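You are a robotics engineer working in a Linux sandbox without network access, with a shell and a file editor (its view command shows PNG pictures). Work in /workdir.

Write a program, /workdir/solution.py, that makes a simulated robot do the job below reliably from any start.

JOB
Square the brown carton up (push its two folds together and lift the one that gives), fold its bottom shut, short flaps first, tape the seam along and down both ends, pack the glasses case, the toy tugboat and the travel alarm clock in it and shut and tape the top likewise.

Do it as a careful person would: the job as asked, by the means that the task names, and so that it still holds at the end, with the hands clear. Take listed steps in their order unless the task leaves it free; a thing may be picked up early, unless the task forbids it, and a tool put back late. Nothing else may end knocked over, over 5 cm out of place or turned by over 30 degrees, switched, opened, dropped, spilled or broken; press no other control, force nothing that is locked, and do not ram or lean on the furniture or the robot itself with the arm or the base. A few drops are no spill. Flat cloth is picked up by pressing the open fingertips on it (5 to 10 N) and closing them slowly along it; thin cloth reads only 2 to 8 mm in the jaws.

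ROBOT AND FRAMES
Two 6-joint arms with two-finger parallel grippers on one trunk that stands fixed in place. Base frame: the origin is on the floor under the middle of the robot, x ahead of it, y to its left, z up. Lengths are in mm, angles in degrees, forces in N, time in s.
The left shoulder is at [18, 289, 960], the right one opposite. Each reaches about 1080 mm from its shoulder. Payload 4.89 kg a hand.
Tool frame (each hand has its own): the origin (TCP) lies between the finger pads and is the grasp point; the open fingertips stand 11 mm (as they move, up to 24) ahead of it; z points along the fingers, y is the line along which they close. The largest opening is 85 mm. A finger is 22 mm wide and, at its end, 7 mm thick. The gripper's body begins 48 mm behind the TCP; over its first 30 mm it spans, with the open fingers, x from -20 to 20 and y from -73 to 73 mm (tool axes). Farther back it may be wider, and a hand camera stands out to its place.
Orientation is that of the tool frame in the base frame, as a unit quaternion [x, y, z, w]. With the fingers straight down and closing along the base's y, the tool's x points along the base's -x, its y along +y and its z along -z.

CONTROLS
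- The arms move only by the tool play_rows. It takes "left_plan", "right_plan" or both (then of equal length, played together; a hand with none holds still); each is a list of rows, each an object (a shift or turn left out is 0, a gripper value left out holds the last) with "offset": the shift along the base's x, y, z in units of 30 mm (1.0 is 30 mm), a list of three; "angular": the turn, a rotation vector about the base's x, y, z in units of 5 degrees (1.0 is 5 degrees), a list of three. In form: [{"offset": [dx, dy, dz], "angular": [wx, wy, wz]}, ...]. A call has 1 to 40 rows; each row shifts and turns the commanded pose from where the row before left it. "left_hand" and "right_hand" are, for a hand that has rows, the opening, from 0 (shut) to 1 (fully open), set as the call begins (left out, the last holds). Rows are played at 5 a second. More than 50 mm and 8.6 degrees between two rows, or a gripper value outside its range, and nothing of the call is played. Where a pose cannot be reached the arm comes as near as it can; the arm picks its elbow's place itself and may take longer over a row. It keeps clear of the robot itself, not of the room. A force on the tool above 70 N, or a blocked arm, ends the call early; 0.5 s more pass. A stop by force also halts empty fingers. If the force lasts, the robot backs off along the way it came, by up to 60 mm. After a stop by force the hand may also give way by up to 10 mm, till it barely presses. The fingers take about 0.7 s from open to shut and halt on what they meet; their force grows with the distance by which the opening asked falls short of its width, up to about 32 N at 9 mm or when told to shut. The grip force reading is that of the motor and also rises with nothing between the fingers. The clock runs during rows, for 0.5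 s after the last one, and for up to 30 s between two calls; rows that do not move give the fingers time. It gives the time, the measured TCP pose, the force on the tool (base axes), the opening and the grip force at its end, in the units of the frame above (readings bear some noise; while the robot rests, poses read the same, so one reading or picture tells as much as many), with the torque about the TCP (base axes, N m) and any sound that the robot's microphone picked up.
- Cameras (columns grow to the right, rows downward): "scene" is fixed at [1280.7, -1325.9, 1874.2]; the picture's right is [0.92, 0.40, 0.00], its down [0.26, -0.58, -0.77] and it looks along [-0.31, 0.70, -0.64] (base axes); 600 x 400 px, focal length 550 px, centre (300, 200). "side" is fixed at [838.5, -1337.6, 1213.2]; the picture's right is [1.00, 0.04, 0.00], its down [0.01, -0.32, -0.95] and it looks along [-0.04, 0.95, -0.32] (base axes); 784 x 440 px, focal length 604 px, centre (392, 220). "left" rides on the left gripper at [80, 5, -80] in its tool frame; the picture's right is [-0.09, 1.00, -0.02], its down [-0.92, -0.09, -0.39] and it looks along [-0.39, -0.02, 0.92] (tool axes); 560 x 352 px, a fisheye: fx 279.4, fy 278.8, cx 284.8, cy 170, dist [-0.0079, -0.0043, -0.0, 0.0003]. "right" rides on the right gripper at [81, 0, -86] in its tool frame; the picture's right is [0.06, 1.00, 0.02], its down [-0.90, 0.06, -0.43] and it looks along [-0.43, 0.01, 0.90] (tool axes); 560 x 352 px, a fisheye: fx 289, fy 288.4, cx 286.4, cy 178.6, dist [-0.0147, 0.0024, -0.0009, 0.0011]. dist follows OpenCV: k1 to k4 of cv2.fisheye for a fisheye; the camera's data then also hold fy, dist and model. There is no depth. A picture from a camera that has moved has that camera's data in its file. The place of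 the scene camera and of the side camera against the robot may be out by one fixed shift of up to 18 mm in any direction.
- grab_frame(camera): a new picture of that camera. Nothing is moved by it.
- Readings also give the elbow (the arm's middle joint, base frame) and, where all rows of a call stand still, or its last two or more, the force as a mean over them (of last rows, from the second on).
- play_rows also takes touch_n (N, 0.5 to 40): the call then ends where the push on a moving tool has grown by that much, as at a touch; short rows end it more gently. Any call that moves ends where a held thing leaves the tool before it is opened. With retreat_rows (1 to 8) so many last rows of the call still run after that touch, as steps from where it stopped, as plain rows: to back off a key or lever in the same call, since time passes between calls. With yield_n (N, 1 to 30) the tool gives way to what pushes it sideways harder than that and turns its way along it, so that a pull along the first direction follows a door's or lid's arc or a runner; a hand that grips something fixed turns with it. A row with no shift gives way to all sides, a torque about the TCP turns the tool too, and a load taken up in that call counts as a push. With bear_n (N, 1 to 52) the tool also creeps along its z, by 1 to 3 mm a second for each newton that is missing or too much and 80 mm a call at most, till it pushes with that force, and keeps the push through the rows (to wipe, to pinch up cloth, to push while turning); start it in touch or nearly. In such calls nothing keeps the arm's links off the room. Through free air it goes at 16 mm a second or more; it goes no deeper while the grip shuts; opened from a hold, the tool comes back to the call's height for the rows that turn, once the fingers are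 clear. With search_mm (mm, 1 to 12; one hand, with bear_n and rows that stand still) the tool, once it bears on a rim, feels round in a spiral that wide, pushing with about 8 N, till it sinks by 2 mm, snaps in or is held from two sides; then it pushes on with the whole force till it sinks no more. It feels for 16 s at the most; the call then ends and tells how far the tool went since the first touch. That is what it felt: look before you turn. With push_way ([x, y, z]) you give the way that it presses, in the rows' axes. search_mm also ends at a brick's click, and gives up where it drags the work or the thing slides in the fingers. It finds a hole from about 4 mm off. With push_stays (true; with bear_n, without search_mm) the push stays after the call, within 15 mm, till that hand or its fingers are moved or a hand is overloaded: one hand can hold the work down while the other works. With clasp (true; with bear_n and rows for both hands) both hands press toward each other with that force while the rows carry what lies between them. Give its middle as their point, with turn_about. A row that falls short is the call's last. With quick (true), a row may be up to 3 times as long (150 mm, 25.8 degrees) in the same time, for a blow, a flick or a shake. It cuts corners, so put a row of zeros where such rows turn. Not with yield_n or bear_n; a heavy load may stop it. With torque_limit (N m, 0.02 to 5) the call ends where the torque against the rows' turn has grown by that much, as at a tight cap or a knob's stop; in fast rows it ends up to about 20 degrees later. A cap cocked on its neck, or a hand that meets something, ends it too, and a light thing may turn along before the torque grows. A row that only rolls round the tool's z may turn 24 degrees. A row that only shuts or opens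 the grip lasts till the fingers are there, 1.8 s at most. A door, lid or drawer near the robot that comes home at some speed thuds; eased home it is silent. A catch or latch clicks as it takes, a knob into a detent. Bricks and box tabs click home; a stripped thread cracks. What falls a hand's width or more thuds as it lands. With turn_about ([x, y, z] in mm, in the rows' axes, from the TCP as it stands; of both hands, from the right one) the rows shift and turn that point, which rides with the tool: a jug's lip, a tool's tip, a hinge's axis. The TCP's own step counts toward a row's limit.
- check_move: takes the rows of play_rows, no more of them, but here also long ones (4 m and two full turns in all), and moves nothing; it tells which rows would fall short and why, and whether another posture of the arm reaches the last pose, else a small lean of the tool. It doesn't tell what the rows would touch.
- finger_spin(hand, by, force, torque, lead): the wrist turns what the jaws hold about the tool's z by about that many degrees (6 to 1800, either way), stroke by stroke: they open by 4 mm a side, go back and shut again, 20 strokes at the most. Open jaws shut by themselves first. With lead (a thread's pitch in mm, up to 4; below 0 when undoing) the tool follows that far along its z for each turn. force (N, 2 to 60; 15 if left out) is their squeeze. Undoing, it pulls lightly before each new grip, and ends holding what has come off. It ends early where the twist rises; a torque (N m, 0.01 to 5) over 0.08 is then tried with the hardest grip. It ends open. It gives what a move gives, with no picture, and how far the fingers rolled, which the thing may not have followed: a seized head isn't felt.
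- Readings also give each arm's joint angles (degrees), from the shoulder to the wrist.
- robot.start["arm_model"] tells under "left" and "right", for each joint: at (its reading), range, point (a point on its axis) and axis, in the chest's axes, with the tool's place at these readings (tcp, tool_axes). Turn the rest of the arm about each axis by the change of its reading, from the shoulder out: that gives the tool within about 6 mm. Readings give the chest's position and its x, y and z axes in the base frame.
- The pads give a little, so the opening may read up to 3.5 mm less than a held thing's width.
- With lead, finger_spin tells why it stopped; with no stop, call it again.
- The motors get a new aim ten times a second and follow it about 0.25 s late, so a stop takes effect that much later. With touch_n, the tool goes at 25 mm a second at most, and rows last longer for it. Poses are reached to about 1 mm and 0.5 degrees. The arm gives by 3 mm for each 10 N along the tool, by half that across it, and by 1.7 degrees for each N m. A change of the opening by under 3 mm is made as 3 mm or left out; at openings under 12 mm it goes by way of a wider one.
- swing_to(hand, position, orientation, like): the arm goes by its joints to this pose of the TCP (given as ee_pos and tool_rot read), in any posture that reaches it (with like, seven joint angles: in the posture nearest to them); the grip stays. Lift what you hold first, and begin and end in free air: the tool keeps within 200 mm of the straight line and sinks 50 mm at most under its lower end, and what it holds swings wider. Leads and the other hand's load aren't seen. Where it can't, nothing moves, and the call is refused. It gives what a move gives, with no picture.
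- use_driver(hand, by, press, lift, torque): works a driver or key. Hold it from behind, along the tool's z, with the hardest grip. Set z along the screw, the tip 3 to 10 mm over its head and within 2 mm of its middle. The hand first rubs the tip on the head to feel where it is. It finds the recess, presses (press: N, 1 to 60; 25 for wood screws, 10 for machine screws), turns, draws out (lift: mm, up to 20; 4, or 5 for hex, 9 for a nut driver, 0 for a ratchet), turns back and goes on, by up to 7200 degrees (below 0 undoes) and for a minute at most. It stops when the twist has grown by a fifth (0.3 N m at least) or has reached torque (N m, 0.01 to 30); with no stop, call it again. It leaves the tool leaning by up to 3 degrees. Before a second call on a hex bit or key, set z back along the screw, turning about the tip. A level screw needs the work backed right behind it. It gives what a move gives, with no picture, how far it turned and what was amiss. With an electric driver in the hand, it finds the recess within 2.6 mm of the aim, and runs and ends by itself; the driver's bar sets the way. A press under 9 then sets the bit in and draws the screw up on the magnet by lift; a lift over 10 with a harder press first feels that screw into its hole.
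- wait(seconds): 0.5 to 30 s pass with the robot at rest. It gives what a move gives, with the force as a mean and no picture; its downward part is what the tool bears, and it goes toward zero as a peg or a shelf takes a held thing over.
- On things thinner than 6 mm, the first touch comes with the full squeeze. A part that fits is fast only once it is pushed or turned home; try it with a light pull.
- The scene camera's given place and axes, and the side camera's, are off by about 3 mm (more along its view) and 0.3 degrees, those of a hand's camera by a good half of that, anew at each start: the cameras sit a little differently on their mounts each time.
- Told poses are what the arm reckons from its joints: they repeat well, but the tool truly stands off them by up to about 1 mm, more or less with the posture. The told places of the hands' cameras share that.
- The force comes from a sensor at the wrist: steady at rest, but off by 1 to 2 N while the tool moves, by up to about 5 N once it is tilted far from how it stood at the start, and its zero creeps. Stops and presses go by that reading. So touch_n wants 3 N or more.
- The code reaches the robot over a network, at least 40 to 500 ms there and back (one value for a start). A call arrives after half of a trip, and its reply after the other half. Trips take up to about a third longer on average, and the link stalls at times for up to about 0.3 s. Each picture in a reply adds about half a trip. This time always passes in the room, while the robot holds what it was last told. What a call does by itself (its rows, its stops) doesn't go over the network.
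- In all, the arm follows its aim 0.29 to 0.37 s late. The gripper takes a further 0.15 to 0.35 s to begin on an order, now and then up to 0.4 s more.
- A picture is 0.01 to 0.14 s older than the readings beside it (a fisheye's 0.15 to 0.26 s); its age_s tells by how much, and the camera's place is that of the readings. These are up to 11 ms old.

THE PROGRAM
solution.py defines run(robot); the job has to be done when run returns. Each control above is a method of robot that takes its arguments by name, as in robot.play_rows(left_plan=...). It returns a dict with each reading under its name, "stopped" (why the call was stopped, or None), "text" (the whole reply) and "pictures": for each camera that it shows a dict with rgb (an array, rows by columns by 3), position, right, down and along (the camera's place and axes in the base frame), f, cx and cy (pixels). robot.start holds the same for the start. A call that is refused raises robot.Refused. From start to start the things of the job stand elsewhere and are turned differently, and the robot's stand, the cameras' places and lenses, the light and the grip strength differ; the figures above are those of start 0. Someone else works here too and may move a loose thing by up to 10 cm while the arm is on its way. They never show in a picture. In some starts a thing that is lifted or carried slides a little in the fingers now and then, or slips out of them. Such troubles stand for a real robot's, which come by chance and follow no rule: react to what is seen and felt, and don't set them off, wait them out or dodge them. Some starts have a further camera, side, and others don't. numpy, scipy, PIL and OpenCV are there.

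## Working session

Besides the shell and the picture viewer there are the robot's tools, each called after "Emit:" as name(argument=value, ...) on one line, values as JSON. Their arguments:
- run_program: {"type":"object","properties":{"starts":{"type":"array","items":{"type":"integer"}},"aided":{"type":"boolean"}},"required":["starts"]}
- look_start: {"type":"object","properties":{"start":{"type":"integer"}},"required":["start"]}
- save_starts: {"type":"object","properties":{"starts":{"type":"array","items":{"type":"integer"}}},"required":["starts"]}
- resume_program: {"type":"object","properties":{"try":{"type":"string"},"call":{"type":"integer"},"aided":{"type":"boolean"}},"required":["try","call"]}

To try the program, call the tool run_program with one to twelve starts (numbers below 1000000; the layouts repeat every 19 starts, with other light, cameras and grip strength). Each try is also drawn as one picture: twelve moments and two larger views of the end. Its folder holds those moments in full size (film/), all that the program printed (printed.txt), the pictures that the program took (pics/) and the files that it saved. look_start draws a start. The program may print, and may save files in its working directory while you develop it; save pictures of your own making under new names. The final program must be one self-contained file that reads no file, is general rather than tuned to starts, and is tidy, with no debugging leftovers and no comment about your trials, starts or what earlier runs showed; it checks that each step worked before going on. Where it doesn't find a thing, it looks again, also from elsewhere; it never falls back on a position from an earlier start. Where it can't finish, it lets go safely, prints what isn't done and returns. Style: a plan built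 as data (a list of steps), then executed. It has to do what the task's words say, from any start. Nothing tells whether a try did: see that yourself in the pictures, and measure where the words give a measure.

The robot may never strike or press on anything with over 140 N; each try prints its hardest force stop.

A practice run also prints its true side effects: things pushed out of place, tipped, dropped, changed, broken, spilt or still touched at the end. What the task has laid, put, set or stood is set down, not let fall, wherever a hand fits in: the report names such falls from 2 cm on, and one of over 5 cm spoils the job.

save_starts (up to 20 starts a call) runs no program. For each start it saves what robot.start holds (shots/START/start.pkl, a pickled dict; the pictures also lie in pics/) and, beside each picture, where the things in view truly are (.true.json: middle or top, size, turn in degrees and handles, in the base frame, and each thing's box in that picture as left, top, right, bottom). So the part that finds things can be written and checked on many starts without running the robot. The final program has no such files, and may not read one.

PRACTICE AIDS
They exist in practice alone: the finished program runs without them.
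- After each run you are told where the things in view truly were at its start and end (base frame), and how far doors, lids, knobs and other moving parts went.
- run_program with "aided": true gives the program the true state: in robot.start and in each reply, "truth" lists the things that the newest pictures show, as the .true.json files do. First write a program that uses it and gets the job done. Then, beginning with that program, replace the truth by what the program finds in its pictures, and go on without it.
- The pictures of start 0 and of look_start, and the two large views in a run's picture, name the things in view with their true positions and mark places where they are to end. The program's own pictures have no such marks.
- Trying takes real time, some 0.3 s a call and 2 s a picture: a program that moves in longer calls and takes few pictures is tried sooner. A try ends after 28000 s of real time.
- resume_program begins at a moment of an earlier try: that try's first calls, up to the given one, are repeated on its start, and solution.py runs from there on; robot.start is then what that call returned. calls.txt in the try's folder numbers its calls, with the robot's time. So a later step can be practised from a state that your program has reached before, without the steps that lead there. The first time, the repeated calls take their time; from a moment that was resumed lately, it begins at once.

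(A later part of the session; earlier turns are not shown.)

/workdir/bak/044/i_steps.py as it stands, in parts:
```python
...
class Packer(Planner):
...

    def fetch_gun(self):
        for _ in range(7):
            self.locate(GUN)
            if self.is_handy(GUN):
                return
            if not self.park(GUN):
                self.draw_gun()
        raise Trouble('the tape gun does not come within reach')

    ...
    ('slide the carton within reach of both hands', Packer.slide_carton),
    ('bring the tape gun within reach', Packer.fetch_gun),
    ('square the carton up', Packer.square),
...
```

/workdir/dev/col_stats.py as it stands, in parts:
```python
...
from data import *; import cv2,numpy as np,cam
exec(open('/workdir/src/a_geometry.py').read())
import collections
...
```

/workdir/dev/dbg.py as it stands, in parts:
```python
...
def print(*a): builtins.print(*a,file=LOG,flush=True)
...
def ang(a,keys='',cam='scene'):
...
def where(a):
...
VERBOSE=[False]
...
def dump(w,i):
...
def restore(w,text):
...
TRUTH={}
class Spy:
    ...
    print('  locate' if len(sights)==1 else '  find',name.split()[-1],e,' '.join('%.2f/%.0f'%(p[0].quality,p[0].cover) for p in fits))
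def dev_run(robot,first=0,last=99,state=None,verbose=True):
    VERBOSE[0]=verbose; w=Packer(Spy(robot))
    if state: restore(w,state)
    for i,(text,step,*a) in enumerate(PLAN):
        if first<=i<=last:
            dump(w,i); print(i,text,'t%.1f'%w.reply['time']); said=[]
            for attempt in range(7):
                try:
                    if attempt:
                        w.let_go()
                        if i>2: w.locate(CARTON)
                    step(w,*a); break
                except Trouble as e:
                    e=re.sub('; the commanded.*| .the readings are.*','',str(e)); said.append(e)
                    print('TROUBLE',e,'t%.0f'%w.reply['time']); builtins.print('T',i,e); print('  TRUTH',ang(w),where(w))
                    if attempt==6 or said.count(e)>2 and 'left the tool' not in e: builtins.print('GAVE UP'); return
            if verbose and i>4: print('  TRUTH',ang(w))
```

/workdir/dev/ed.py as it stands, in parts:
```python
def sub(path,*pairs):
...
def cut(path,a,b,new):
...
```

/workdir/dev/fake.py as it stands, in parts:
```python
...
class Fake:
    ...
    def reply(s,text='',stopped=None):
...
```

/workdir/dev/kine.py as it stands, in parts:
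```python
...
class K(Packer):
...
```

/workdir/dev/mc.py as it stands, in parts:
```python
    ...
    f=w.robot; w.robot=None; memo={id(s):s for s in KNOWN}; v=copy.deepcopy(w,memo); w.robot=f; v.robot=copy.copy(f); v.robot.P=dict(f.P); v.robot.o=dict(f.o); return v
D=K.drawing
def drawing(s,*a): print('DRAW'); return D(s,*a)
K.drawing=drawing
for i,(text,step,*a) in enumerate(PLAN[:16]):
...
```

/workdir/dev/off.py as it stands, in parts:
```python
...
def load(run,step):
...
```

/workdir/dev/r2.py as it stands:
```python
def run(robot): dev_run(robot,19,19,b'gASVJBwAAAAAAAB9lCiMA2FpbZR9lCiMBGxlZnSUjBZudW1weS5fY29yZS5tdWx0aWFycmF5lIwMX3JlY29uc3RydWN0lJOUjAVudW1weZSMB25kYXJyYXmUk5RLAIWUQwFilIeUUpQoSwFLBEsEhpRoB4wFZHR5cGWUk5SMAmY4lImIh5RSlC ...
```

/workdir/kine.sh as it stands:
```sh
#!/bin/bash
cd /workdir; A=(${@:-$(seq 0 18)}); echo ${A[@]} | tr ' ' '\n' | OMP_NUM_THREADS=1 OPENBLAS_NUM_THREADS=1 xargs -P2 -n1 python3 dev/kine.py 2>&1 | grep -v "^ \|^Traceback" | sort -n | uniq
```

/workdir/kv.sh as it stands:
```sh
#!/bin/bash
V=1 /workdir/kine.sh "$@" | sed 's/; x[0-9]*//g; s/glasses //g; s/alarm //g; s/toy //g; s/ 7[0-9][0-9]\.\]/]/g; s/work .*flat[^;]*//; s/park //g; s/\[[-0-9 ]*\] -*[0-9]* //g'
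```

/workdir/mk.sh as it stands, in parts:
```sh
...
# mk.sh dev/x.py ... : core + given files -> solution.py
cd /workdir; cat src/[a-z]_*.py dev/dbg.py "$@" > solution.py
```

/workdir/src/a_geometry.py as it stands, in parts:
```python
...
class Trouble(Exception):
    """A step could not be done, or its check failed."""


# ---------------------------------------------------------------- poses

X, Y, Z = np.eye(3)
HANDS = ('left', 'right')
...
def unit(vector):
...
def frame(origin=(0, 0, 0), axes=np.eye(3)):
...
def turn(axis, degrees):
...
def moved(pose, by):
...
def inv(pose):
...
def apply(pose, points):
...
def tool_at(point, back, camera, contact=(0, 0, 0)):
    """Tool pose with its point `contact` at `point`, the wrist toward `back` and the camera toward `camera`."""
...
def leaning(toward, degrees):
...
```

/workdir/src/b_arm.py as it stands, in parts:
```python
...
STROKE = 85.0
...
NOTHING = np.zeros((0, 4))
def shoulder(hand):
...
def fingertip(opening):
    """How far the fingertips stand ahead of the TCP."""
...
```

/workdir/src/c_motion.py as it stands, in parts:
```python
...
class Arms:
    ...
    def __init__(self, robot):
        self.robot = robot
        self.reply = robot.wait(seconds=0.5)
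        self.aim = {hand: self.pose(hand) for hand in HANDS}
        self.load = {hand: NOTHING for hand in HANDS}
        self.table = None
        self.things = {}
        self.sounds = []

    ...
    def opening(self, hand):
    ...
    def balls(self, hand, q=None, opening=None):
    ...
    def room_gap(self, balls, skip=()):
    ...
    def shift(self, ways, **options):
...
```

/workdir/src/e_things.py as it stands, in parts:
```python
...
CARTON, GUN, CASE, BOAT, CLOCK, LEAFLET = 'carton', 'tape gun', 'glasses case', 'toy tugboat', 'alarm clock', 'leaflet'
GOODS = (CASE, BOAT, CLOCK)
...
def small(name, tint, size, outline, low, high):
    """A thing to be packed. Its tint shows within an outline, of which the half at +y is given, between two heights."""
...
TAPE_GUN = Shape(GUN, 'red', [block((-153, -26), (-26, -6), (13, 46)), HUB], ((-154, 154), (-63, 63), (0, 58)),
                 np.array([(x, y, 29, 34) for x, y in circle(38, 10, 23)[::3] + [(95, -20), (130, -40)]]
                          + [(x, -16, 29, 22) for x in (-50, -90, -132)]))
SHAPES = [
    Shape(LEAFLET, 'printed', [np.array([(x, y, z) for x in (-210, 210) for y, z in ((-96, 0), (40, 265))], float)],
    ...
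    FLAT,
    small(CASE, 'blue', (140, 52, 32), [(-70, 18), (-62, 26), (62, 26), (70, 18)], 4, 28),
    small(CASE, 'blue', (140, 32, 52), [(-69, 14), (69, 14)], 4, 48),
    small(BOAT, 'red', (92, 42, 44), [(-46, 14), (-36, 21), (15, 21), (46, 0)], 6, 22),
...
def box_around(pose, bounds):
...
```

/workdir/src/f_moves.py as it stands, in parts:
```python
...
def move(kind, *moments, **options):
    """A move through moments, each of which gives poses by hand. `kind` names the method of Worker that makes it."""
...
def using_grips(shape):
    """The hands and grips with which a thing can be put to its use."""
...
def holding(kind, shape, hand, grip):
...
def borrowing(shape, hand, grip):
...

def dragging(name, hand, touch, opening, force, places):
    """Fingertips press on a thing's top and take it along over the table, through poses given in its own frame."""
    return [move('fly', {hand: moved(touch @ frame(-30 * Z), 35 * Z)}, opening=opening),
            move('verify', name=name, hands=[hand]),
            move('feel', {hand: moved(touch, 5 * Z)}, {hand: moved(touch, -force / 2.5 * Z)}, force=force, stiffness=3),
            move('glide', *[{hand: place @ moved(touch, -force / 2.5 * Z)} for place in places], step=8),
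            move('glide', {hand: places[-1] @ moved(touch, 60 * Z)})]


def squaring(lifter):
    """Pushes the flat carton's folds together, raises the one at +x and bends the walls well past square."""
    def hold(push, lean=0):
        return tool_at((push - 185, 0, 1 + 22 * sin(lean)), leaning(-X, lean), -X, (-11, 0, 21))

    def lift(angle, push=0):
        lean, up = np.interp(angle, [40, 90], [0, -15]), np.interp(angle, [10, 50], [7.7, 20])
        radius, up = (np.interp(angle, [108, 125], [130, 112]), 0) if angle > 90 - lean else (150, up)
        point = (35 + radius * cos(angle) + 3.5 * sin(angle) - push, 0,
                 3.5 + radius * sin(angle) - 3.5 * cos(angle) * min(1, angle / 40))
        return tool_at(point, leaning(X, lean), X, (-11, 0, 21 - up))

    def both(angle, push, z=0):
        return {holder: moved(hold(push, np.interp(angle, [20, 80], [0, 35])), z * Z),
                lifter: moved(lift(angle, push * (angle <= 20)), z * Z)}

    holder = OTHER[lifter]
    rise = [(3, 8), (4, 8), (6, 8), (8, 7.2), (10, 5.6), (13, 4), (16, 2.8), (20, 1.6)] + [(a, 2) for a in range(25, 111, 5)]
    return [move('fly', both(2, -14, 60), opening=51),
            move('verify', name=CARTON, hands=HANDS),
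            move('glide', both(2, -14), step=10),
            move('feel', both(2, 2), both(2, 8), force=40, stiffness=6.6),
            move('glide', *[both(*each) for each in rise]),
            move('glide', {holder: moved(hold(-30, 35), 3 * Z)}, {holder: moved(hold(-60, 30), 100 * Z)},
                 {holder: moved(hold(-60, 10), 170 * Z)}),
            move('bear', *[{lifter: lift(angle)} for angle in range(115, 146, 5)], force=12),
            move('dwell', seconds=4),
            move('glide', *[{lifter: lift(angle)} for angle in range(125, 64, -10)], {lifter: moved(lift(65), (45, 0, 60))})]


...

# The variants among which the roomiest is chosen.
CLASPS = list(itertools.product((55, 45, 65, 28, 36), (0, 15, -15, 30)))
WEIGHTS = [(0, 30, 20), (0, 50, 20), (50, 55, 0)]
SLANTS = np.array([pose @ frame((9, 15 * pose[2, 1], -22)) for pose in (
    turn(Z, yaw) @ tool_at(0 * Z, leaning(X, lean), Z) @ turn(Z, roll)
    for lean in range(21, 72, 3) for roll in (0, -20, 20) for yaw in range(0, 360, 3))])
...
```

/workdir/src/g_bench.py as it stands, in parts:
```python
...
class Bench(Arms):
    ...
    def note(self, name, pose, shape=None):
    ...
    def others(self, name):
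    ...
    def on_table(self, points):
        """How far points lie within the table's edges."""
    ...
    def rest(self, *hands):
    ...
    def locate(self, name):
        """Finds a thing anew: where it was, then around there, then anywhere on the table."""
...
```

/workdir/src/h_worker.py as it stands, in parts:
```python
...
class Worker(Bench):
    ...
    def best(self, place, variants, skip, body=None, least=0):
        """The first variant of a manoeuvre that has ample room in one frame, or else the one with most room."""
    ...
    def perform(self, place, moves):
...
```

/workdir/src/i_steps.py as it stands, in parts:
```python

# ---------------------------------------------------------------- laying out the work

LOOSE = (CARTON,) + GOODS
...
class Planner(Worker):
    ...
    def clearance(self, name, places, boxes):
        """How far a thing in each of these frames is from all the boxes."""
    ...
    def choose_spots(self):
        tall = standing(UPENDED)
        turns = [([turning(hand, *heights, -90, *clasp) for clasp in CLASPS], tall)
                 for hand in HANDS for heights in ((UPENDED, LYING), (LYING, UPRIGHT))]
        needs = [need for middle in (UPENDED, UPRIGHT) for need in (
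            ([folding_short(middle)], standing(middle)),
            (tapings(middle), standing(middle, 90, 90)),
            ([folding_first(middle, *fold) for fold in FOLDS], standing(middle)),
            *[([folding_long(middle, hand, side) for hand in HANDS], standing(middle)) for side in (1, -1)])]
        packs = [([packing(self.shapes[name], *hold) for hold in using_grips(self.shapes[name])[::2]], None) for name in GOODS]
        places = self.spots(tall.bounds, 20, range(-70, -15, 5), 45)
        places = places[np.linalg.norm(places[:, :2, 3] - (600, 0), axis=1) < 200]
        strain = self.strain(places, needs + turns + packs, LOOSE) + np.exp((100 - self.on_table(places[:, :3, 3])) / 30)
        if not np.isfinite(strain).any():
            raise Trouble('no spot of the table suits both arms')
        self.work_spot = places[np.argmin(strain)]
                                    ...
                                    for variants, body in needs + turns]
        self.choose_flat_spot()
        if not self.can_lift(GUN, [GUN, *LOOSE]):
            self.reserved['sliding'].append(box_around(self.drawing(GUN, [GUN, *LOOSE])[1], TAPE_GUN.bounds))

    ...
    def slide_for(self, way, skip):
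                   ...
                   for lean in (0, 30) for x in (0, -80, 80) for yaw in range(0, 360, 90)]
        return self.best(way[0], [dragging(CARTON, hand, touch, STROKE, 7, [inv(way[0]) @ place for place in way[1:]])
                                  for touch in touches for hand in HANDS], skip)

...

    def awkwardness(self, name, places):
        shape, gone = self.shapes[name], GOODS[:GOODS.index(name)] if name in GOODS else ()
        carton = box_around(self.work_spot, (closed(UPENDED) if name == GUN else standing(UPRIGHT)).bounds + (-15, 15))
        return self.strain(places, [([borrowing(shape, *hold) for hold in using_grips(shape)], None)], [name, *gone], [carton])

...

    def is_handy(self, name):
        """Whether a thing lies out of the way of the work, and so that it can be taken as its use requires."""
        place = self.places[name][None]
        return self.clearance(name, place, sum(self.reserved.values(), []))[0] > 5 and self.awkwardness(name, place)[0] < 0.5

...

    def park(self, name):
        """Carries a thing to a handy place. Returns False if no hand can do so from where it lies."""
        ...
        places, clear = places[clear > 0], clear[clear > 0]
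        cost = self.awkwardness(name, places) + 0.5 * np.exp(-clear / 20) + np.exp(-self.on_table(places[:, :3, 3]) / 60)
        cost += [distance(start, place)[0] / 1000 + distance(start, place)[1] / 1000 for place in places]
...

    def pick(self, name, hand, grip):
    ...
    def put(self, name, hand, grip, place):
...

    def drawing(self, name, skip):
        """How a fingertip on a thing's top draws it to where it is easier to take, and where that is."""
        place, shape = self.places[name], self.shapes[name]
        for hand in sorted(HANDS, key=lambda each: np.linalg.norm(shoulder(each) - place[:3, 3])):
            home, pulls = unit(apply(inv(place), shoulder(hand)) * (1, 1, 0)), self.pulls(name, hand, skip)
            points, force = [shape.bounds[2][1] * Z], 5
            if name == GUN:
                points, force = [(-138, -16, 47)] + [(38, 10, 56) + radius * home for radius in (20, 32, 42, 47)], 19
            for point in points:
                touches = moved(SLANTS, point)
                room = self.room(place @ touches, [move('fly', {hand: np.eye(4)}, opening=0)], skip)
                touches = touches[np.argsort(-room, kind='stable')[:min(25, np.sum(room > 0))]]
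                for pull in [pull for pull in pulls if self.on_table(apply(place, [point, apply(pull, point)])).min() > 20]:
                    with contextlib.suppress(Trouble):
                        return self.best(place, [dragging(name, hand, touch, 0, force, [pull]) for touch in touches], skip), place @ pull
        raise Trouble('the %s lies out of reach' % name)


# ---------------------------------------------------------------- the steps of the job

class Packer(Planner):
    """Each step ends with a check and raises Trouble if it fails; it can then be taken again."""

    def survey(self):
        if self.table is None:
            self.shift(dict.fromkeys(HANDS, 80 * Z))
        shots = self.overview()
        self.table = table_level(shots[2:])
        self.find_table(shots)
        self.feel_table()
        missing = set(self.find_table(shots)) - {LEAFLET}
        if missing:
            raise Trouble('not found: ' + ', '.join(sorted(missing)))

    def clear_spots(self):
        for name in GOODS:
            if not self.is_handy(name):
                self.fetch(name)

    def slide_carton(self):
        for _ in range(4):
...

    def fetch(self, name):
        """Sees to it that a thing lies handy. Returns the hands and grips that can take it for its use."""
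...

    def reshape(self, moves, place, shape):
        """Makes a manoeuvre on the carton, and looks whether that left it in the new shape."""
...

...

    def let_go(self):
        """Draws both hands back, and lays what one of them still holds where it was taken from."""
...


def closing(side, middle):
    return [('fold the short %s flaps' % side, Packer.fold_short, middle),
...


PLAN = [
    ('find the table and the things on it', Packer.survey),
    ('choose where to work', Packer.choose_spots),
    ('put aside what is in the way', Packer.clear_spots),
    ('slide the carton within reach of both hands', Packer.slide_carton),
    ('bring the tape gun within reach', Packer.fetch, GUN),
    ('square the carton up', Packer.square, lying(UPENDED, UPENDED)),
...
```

```bash
cd /workdir && python3 - <<'E'
exec(open('dev/ed.py').read())
sub('src/a_geometry.py',('''or its check failed."""
''','''or its check failed."""


class OutOfReach(Trouble):
    """A thing lies where neither hand can get at it."""
'''))
sub('src/f_moves.py',("def dragging(name, hand, touch, opening, force, places):","def dragging(name, hand, touch, force, places, **options):"),("35 * Z)}, opening=opening),","35 * Z)}, **options),"),
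("def squaring(lifter):",'''def fingering(name, hand, touch, pull):
    return dragging(name, hand, touch, 19 if name == GUN else 5, [pull], opening=0)


def raking(name, hand, touch, pull):
    """The far end of the glasses case, held on edge, stands in for a fingertip."""
    return [holding('hold', GLASSES_CASE, hand, RAKE_GRIP)] + dragging(name, hand, touch, 10, [pull])


def squaring(lifter):'''),
("\n\n# The variants among","\nRAKE_GRIP = tool_at((-45, 0, 26), leaning(X, -50), X)\n\n# The variants among"))
cut('src/f_moves.py',"SLANTS = ","FOLDS = ","""SLANTS = {fingering: [tool_at(0 * Z, leaning(X, lean), Z) @ turn(Z, roll) @ frame((9, -roll / 4, -22))
                      for lean in range(21, 72, 3) for roll in (0, -20, 20)],
          raking: [turn(Y, pitch) @ turn(X, -roll * side) @ frame((-66, -24 * side, -16)) @ RAKE_GRIP
                   for roll in (90, 78) for pitch in range(48, 12, -4) for side in (-1, 1)]}
""")
sub('src/e_things.py',("""    small(CASE, 'blue', (140, 52, 32), [(-70, 18), (-62, 26), (62, 26), (70, 18)], 4, 28),
""","    GLASSES_CASE,\n"),("SHAPES = [","GLASSES_CASE = small(CASE, 'blue', (140, 52, 32), [(-70, 18), (-62, 26), (62, 26), (70, 18)], 4, 28)\nSHAPES = ["))
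cut('src/i_steps.py','    def drawing','# ------------------------------------------------------------'+'---- the steps','''    def drawing(self, name, skip):
        """The means, hand and moves by which a thing is drawn, by its top, to where it is easier to take; and that place."""
        place, shape = self.places[name], self.shapes[name]
        for means, hand in itertools.product(SLANTS, sorted(HANDS, key=lambda each: np.linalg.norm(shoulder(each) - place[:3, 3]))):
            if means is raking and (name != GUN or CASE not in self.things or self.shapes[CASE] is not GLASSES_CASE):
                break
            home, pulls = unit(apply(inv(place), shoulder(hand)) * (1, 1, 0)), self.pulls(name, hand, skip)
            slants = np.concatenate([np.array([turn(Z, yaw) for yaw in range(0, 360, 3)]) @ slant for slant in SLANTS[means]])
            on_roll = [(38, 10, 56) + radius * home for radius in (20, 32, 42, 47)]
            for point in [(-138, -16, 47)] + on_roll if name == GUN else [shape.bounds[2][1] * Z]:
                touches = moved(slants, point)
                room = self.room(place @ touches, [move('fly', {hand: np.eye(4)}, opening=0)], skip)
                touches = touches[np.argsort(-room, kind='stable')[:min(25, np.sum(room > 0))]]
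                for pull in [pull for pull in pulls if self.on_table(apply(place, [point, apply(pull, point)])).min() > 20]:
                    with contextlib.suppress(Trouble):
                        return means, hand, self.best(place, [means(name, hand, touch, pull) for touch in touches], skip), place @ pull
        raise OutOfReach('the %s lies out of reach' % name)

    def draw(self, name):
        means, hand, moves, goal = self.drawing(name, [name])
        if means is raking:
            _, grip = self.fetch(CASE, lambda _: [(hand, turn(Z, yaw) @ RAKE_GRIP) for yaw in (0, 180)])[0]
            self.pick(CASE, hand, grip)
        self.perform(self.places[name], moves)
        self.note(name, goal)
        if means is raking:
            self.put(CASE, hand, grip, self.places[CASE])

    def fetch(self, name, grips=using_grips):
        """Sees to it that a thing lies handy. Returns the hands and grips that can take it for its use."""
        for _ in range(7):
            place, shape = self.locate(name), self.shapes[name]
            if self.is_handy(name, grips):
                return [hold for hold in grips(shape) if self.room(place[None], borrowing(shape, *hold), [name])[0] > 4]
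            if not self.park(name, grips):
                near = [other for other in self.others(name) if other in GOODS and self.clearance(name, place, [self.things[other]]) < 45]
                for other in near:
                    self.locate(other)
                if not any(map(self.park, near)):
                    self.draw(name)
        raise Trouble('the %s cannot be taken' % name)


''')
cut('src/i_steps.py','''    def fetch(self, name):''','    def reshape','''    def fetch_gun(self):
        """A gun that is out of reach stops the job only once the tape is needed."""
        with contextlib.suppress(OutOfReach):
            self.fetch(GUN)

''')
sub('src/i_steps.py',("Packer.fetch, GUN)","Packer.fetch_gun)"),
("""            self.reserved['sliding'].append(box_around(self.drawing(GUN, [GUN, *LOOSE])[1], TAPE_GUN.bounds))""","""            with contextlib.suppress(OutOfReach):
                self.reserved['sliding'].append(box_around(self.drawing(GUN, [GUN, *LOOSE])[-1], TAPE_GUN.bounds))"""),
("def awkwardness(self, name, places):","def awkwardness(self, name, places, grips):"),("[borrowing(shape, *hold) for hold in using_grips(shape)]","[borrowing(shape, *hold) for hold in grips(shape)]"),
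("def is_handy(self, name):","def is_handy(self, name, grips=using_grips):"),("self.awkwardness(name, place)[0]","self.awkwardness(name, place, grips)[0]"),
("def park(self, name):","def park(self, name, grips=using_grips):"),("self.awkwardness(name, places) +","self.awkwardness(name, places, grips) +"),
("dragging(CARTON, hand, touch, STROKE, 7, [inv(way[0]) @ place for place in way[1:]])","dragging(CARTON, hand, touch, 7, [inv(way[0]) @ place for place in way[1:]], opening=STROKE)"))
cut('src/i_steps.py','    def let_go','def closing','''    def withdraw(self, hand):
        if self.room_gap(self.balls(hand)) < 15:
            self.shift({hand: -25 * self.aim[hand][:3, 2]}, step=10)
        for _ in range(5):
            if self.room_gap(self.balls(hand)) < 15:
                self.shift({hand: 45 * Z}, step=15)
        if self.held and hand == self.held[1]:
            name, _, grip = self.held
            if len(self.load[hand]) and self.opening(hand) > 10:
                self.put(name, hand, grip, self.places[name])
            self.load[hand], self.held = NOTHING, None
            self.note(name, self.places[name])
        self.rest(hand)

    def let_go(self):
        """Takes both hands back as well as can be, and lays what one of them still holds where it was taken from."""
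        for hand in 3 * sorted(HANDS, key=lambda each: len(self.load[each])):
            with contextlib.suppress(Trouble, self.robot.Refused):
                self.withdraw(hand)

    def attempt(self, step, arguments):
        """Takes a step until it works; returns None then, or else the trouble that kept it from working."""
        troubles = []
        while len(troubles) < 10 and all(troubles.count(each) < 3 or 'left the tool' in each for each in troubles):
            try:
                if troubles and self.work_spot is not None:
                    self.locate(CARTON)
                step(self, *arguments)
                return None
            except (Trouble, self.robot.Refused) as trouble:
                troubles.append(str(trouble).split(';')[0])
                troubled(self, troubles[-1])  # DEBUG
                self.let_go()
        return troubles[-1]


''')
open('src/i_steps.py','a').write('''

def run(robot):
    packer = Packer(robot)
    for number, (text, step, *arguments) in enumerate(PLAN):
        trouble = packer.attempt(step, arguments)
        if trouble:
            print('Could not %s: %s.' % (text, trouble))
            print('Not done: %s.' % '; '.join(entry[0] for entry in PLAN[number:-1]))
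            return
    print('The carton is packed, shut and taped.')
''')
sub('src/c_motion.py',("self.table = None","self.table = 0.0"))
sub('src/i_steps.py',("if self.table is None:","if self.top is None:"))
cut('dev/dbg.py','def dev_run',None,'''def troubled(w,e):
    print('TROUBLE',e,'t%.0f'%w.reply['time']); builtins.print('T',STEP[0],e[:110]); print('  TRUTH',ang(w),where(w))
STEP=[0]
def dev_run(robot,first=0,last=99,state=None,verbose=True):
    VERBOSE[0]=verbose; w=Packer(Spy(robot))
    if state: restore(w,state)
    for i,(text,step,*a) in enumerate(PLAN):
        if first<=i<=last:
            dump(w,i); print(i,text,'t%.1f'%w.reply['time']); STEP[0]=i
            if w.attempt(step,a): builtins.print('GAVE UP'); return
            if verbose and i>4: print('  TRUTH',ang(w))
    dump(w,last+1); print(last+1,'end','t%.1f'%w.reply['time'])
''')
sub('dev/mc.py',("D=K.drawing","D=K.draw"),("K.drawing=drawing","K.draw=drawing"))
E
./kv.sh 7 11 15 3 9 18
```

```text
3 ok sim 1131 cpu 24 ; case right 0.41; tugboat left 0.68; clock left 0.76; tape gun right 0.65
7 FAIL bring the tape gun within reach: the tape gun cannot be taken sim 430 cpu 22 ; case left 0.5; tugboat left 0.6; clock left 0.78; case right 0.99; case right 2.4; case right 1.28
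9 ok sim 1014 cpu 35 ; case left 0.3; tugboat left 1.02; clock left 0.66; tape gun right 0.37
11 ok sim 1145 cpu 26 ; case left 0.73; tugboat right 1.32; clock left 1.09; tape gun right 0.85
15 FAIL put aside what is in the way: the tugboat cannot be taken sim 205 cpu 10 ; case right 0.76; tugboat left 1.65; tugboat left 1.19; tugboat left 1.19; tugboat left 1.19; tugboat left 1.19; tugboat left 1.19; tugboat left 1.19
18 ok sim 1082 cpu 24 ; case left 1.15; tugboat right 0.95; clock left 1.34; tape gun right 1.01
```

```bash
cd /workdir && wc -l src/* && cat mk.sh kv.sh dev/r.py && nproc
```

```text
  109 src/a_geometry.py
  159 src/b_arm.py
  127 src/c_motion.py
  193 src/d_vision.py
   72 src/e_things.py
  262 src/f_moves.py
  173 src/g_bench.py
  162 src/h_worker.py
  422 src/i_steps.py
 1679 total
#!/bin/bash
# mk.sh dev/x.py ... : core + given files -> solution.py
cd /workdir; cat src/[a-z]_*.py dev/dbg.py "$@" > solution.py
#!/bin/bash
V=1 /workdir/kine.sh "$@" | sed 's/; x[0-9]*//g; s/glasses //g; s/alarm //g; s/toy //g; s/ 7[0-9][0-9]\.\]/]/g; s/work .*flat[^;]*//; s/park //g; s/\[[-0-9 ]*\] -*[0-9]* //g'
def run(robot): dev_run(robot)
2
```

```bash
cd /workdir && cat src/g_bench.py
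```

```text
# ---------------------------------------------------------------- finding the things

class Bench(Arms):
    """The arms together with what they have found out about the table and the things on it."""

    def __init__(self, robot):
        super().__init__(robot)
        self.top = None
        self.places, self.shapes, self.mounts, self.doubts = {}, {}, {}, {}
        self.forms = {shape.name: [each for each in SHAPES if each.name == shape.name] for shape in SHAPES}

    def note(self, name, pose, shape=None):
        self.places[name], self.shapes[name] = pose, shape or self.shapes[name]
        self.things[name] = box_around(pose, self.shapes[name].bounds)
        if name == LEAFLET:
            self.things[name] = box_around(pose @ frame((0, -96, 0)) @ turn(X, -24), ((-210, 210), (0, 170), (0, 295)))

    def shot(self, hand):
        picture = self.robot.grab_frame(camera=hand)['pictures'][hand]
        axes = Rotation.from_matrix(np.column_stack([picture[axis] for axis in ('right', 'down', 'along')])).as_matrix()
        self.mounts[hand] = inv(self.pose(hand)) @ frame(picture['position'], axes)
        return picture, tuple(map(np.concatenate, zip(*[self.balls(each) for each in HANDS])))

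    def sight(self, shot, without):
        """The table as a picture shows it, without some of the known things."""
        sight = Sight(shot, self.top, HALF_TABLE - 10, 1.5)
        sight.seen &= ~sight.covered([corners(BODY[0])])
        sight.seen &= ~sight.covered([apply(self.places[name], body * 1.04) for name in without
                                      for body in self.shapes[name].bodies + [TAPE_ROLL] * (name == GUN)])
        return sight.balance()

    def others(self, name):
        return [other for other in self.places if other != name and other in self.things]

    def on_table(self, points):
        """How far points lie within the table's edges."""
        return (HALF_TABLE - np.abs(apply(inv(self.top), points)[..., :2])).min(-1)

    def rest(self, *hands):
        for hand in hands:
            if distance(self.aim[hand], lookout(hand))[0] > 5:
                self.travel(hand, lookout(hand))

    def make_way(self, hand, poses):
        """Takes the other arm aside if it is near to where a hand is to go."""
        if mutual_gap(self.balls(hand, joints_for(hand, poses)), self.balls(OTHER[hand])).min() < 60:
            self.rest(OTHER[hand])

    def overview(self):
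        """Pictures of the whole table, taken by both hands from high up."""
        shots = []
        for ahead, lean in ((150, 15), (0, -10)):
            self.play({hand: lookout(hand, ahead, lean) for hand in HANDS}, rest=3, grips=dict.fromkeys(HANDS, STROKE))
            shots += [self.shot(hand) for hand in HANDS]
        return shots

    def look(self, box, margin, sides, tilts=(0, 15, 30, 45, 55)):
        """Takes a camera to where it sees all of a box, leaning toward one of the sides, and takes a picture."""
        points, views = corners(box), []
        target = points.mean(0)
        for hand, side in sides.items():
            poses, costs = [], []
            for tilt, around, roll in itertools.product(tilts, range(-50, 51, 25), range(0, 360, 30)):
                toward = apply(turn(Z, around), unit(side * (1, 1, 0)))
                camera = tool_at(target, leaning(toward, tilt), toward) @ turn(Z, roll)
                local = apply(inv(camera), points)
                back = max(((np.abs(local[:, :2]) + margin) / (0.9, 0.42) - local[:, 2:]).max(), 250)
                poses.append(camera @ frame(-Z * back) @ turn(X, -9) @ inv(self.mounts[hand]))
                costs.append(tilt + back / 10 + abs(around) / 3)
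            q = joints_for(hand, np.array(poses))
            for k in np.flatnonzero(joint_room(q) > 6):
                views.append((costs[k] + 0.1 * np.abs(q[k] - self.joints(hand)).max(), hand, poses[k], q[k]))
        for _, hand, pose, q in sorted(views, key=lambda view: view[0]):
            balls, resting = self.balls(hand, q, STROKE), self.balls(OTHER[hand], joints_for(OTHER[hand], lookout(OTHER[hand])))
            if min(own_gap(balls), self.room_gap(balls), mutual_gap(balls, resting)) > 25:
                if box_gap(self.balls(OTHER[hand]), box) < 150:
                    self.rest(OTHER[hand])
                self.make_way(hand, [pose])
                self.travel(hand, pose, STROKE)
                return self.shot(hand)
        raise Trouble('no camera gets the view that is needed')

    def is_taped(self, top):
        """Whether a band of another colour shows along the seam and down each end of the carton."""
        def share(shot, face, length, contrast):
            sight = Sight(shot, face, (length / 2, 60), 1)
            colour = cv2.blur(sight.colour, (5, 1))
            middle, sides = np.median(colour[48:72], 0), np.median(np.vstack([colour[:24], colour[-24:]]), 0)
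            print('   ', (100 * np.linalg.norm(middle - sides, axis=-1))[::int(length / 10)].round().astype(int))  # DEBUG
            return np.mean(np.linalg.norm(middle - sides, axis=-1) > contrast)

        place, shares = self.places[CARTON], []
        for end in (place, place @ turn(Z, 180)):
            shot = self.look(box_around(end, ((40, HALF_LENGTH), (-60, 60), (top - 70, top))), 25, dict.fromkeys(HANDS, end[:3, 0]), (45, 55))
            shares += [share(shot, end @ frame((55, 0, top)), 110, 0.07),
                       share(shot, end @ frame((HALF_LENGTH, 0, top - 23)) @ turn(Y, 90), 36, 0.3)]
        return min(shares) > 0.7

    def recognise(self, name, sights, least):
        """Notes where, and in which of its forms, the sights show a thing. Returns whether they do so well enough."""
        fits = [(search(sights, shape.tint, shape.bodies), shape) for shape in self.forms[name]]
        (pose, quality, _), shape = max(fits, key=lambda pair: (pair[0].quality > least, pair[0].cover * (1 + 0.01 * (pair is fits[0]))))
        seen(self, name, fits, sights)  # DEBUG
        if quality <= least:
            return False
        middle = frame(np.mean(shape.bounds, 1))
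        ways = [pose, pose @ middle @ turn(Z, 180) @ inv(middle)]
        if shape is FLAT:
            pose = max(ways, key=lambda way: sum(sight.shows('white')[sight.covered([apply(way, LABEL)])].clip(0).sum()
                                                 for sight in sights))
        elif name == CARTON:
            pose = min(ways, key=lambda way: way[1, 0])
        self.note(name, pose, shape)
        return True

    def locate(self, name):
        """Finds a thing anew: where it was, then around there, then anywhere on the table."""
        misses = 0
        for _ in range(6):
            before = self.things[name]
            sides = {hand: shoulder(hand) - before[0][:3, 3] for hand in HANDS}
            if len(self.shapes[name].bodies) > 2:
                sides = {hand: MIRROR[hand] * before[0][:3, 0] for hand in HANDS}
            shot = self.look(before, 25 + 0.3 * before[1][2] + 60 * (misses % 2), sides)
            if self.recognise(name, [self.sight(shot, self.others(name))], 0.55):
                shift = distance(before[0], self.things[name][0])[0]
                if shift > 7:
                    self.doubts.pop(name, None)
                if shift < 40:
                    return self.places[name]
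            else:
                misses += 1
                if misses % 2 == 0:
                    self.rest(*HANDS)
                    self.find_all(self.overview())
        raise Trouble('the %s is not to be seen as it should be' % name)

    def find_all(self, shots):
        """Looks for every thing in the pictures; returns the names of those it did not find."""
        found = []
        for name in self.forms:
            if self.recognise(name, [self.sight(shot, found) for shot in shots], 0.35):
                found.append(name)
        return [name for name in self.forms if name not in found]

    def feel_table(self):
        """Touches a free spot of the table with shut fingers, for its exact height."""
        spots = np.array([(x, y, self.table) for x in range(400, 850, 25) for y in range(-400, 401, 25)], float)
        free = np.min([box_gap((spots[:, None], np.zeros(1)), box) for box in self.things.values()] + [self.on_table(spots)], 0)
        spot = spots[np.argmax(np.minimum(free, 110) - 0.1 * np.linalg.norm(spots[:, :2] - AHEAD, axis=1))]
        hand = 'left' if spot[1] > 0 else 'right'
        self.travel(hand, tool_at(spot + 25 * Z, Z, -X, (0, 0, fingertip(0))), 0)
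        if not self.shift({hand: -100 * Z}, step=3, touch_n=4):
            raise Trouble('the table is not where it seems to be')
        self.shift({hand: 6 * Z}, rest=3)
        self.press({hand: -Z}, 8, 3.3, self.forces())
        self.table = self.pose(hand)[2, 3] - fingertip(0)
        self.shift({hand: 60 * Z})
        self.rest(hand)

    def find_table(self, shots):
        self.top, self.places, self.things = table_pose(shots, self.table), {}, {}
        missing = self.find_all(shots)
        marker = self.places[LEAFLET][:3, 3] if LEAFLET in self.places else 2 * self.top[:3, 3]
        side = np.sign(apply(inv(self.top), marker)[1])
        self.things['wall'] = (self.top @ frame((0, side * (HALF_TABLE[1] + 200), 0)), np.array([2500, 200, 2000]))
        return missing


def lookout(hand, ahead=0, lean=-10):
    return tool_at((520 + ahead, 230 if hand == 'left' else -400, 1250), leaning(-X, lean), -X)
```

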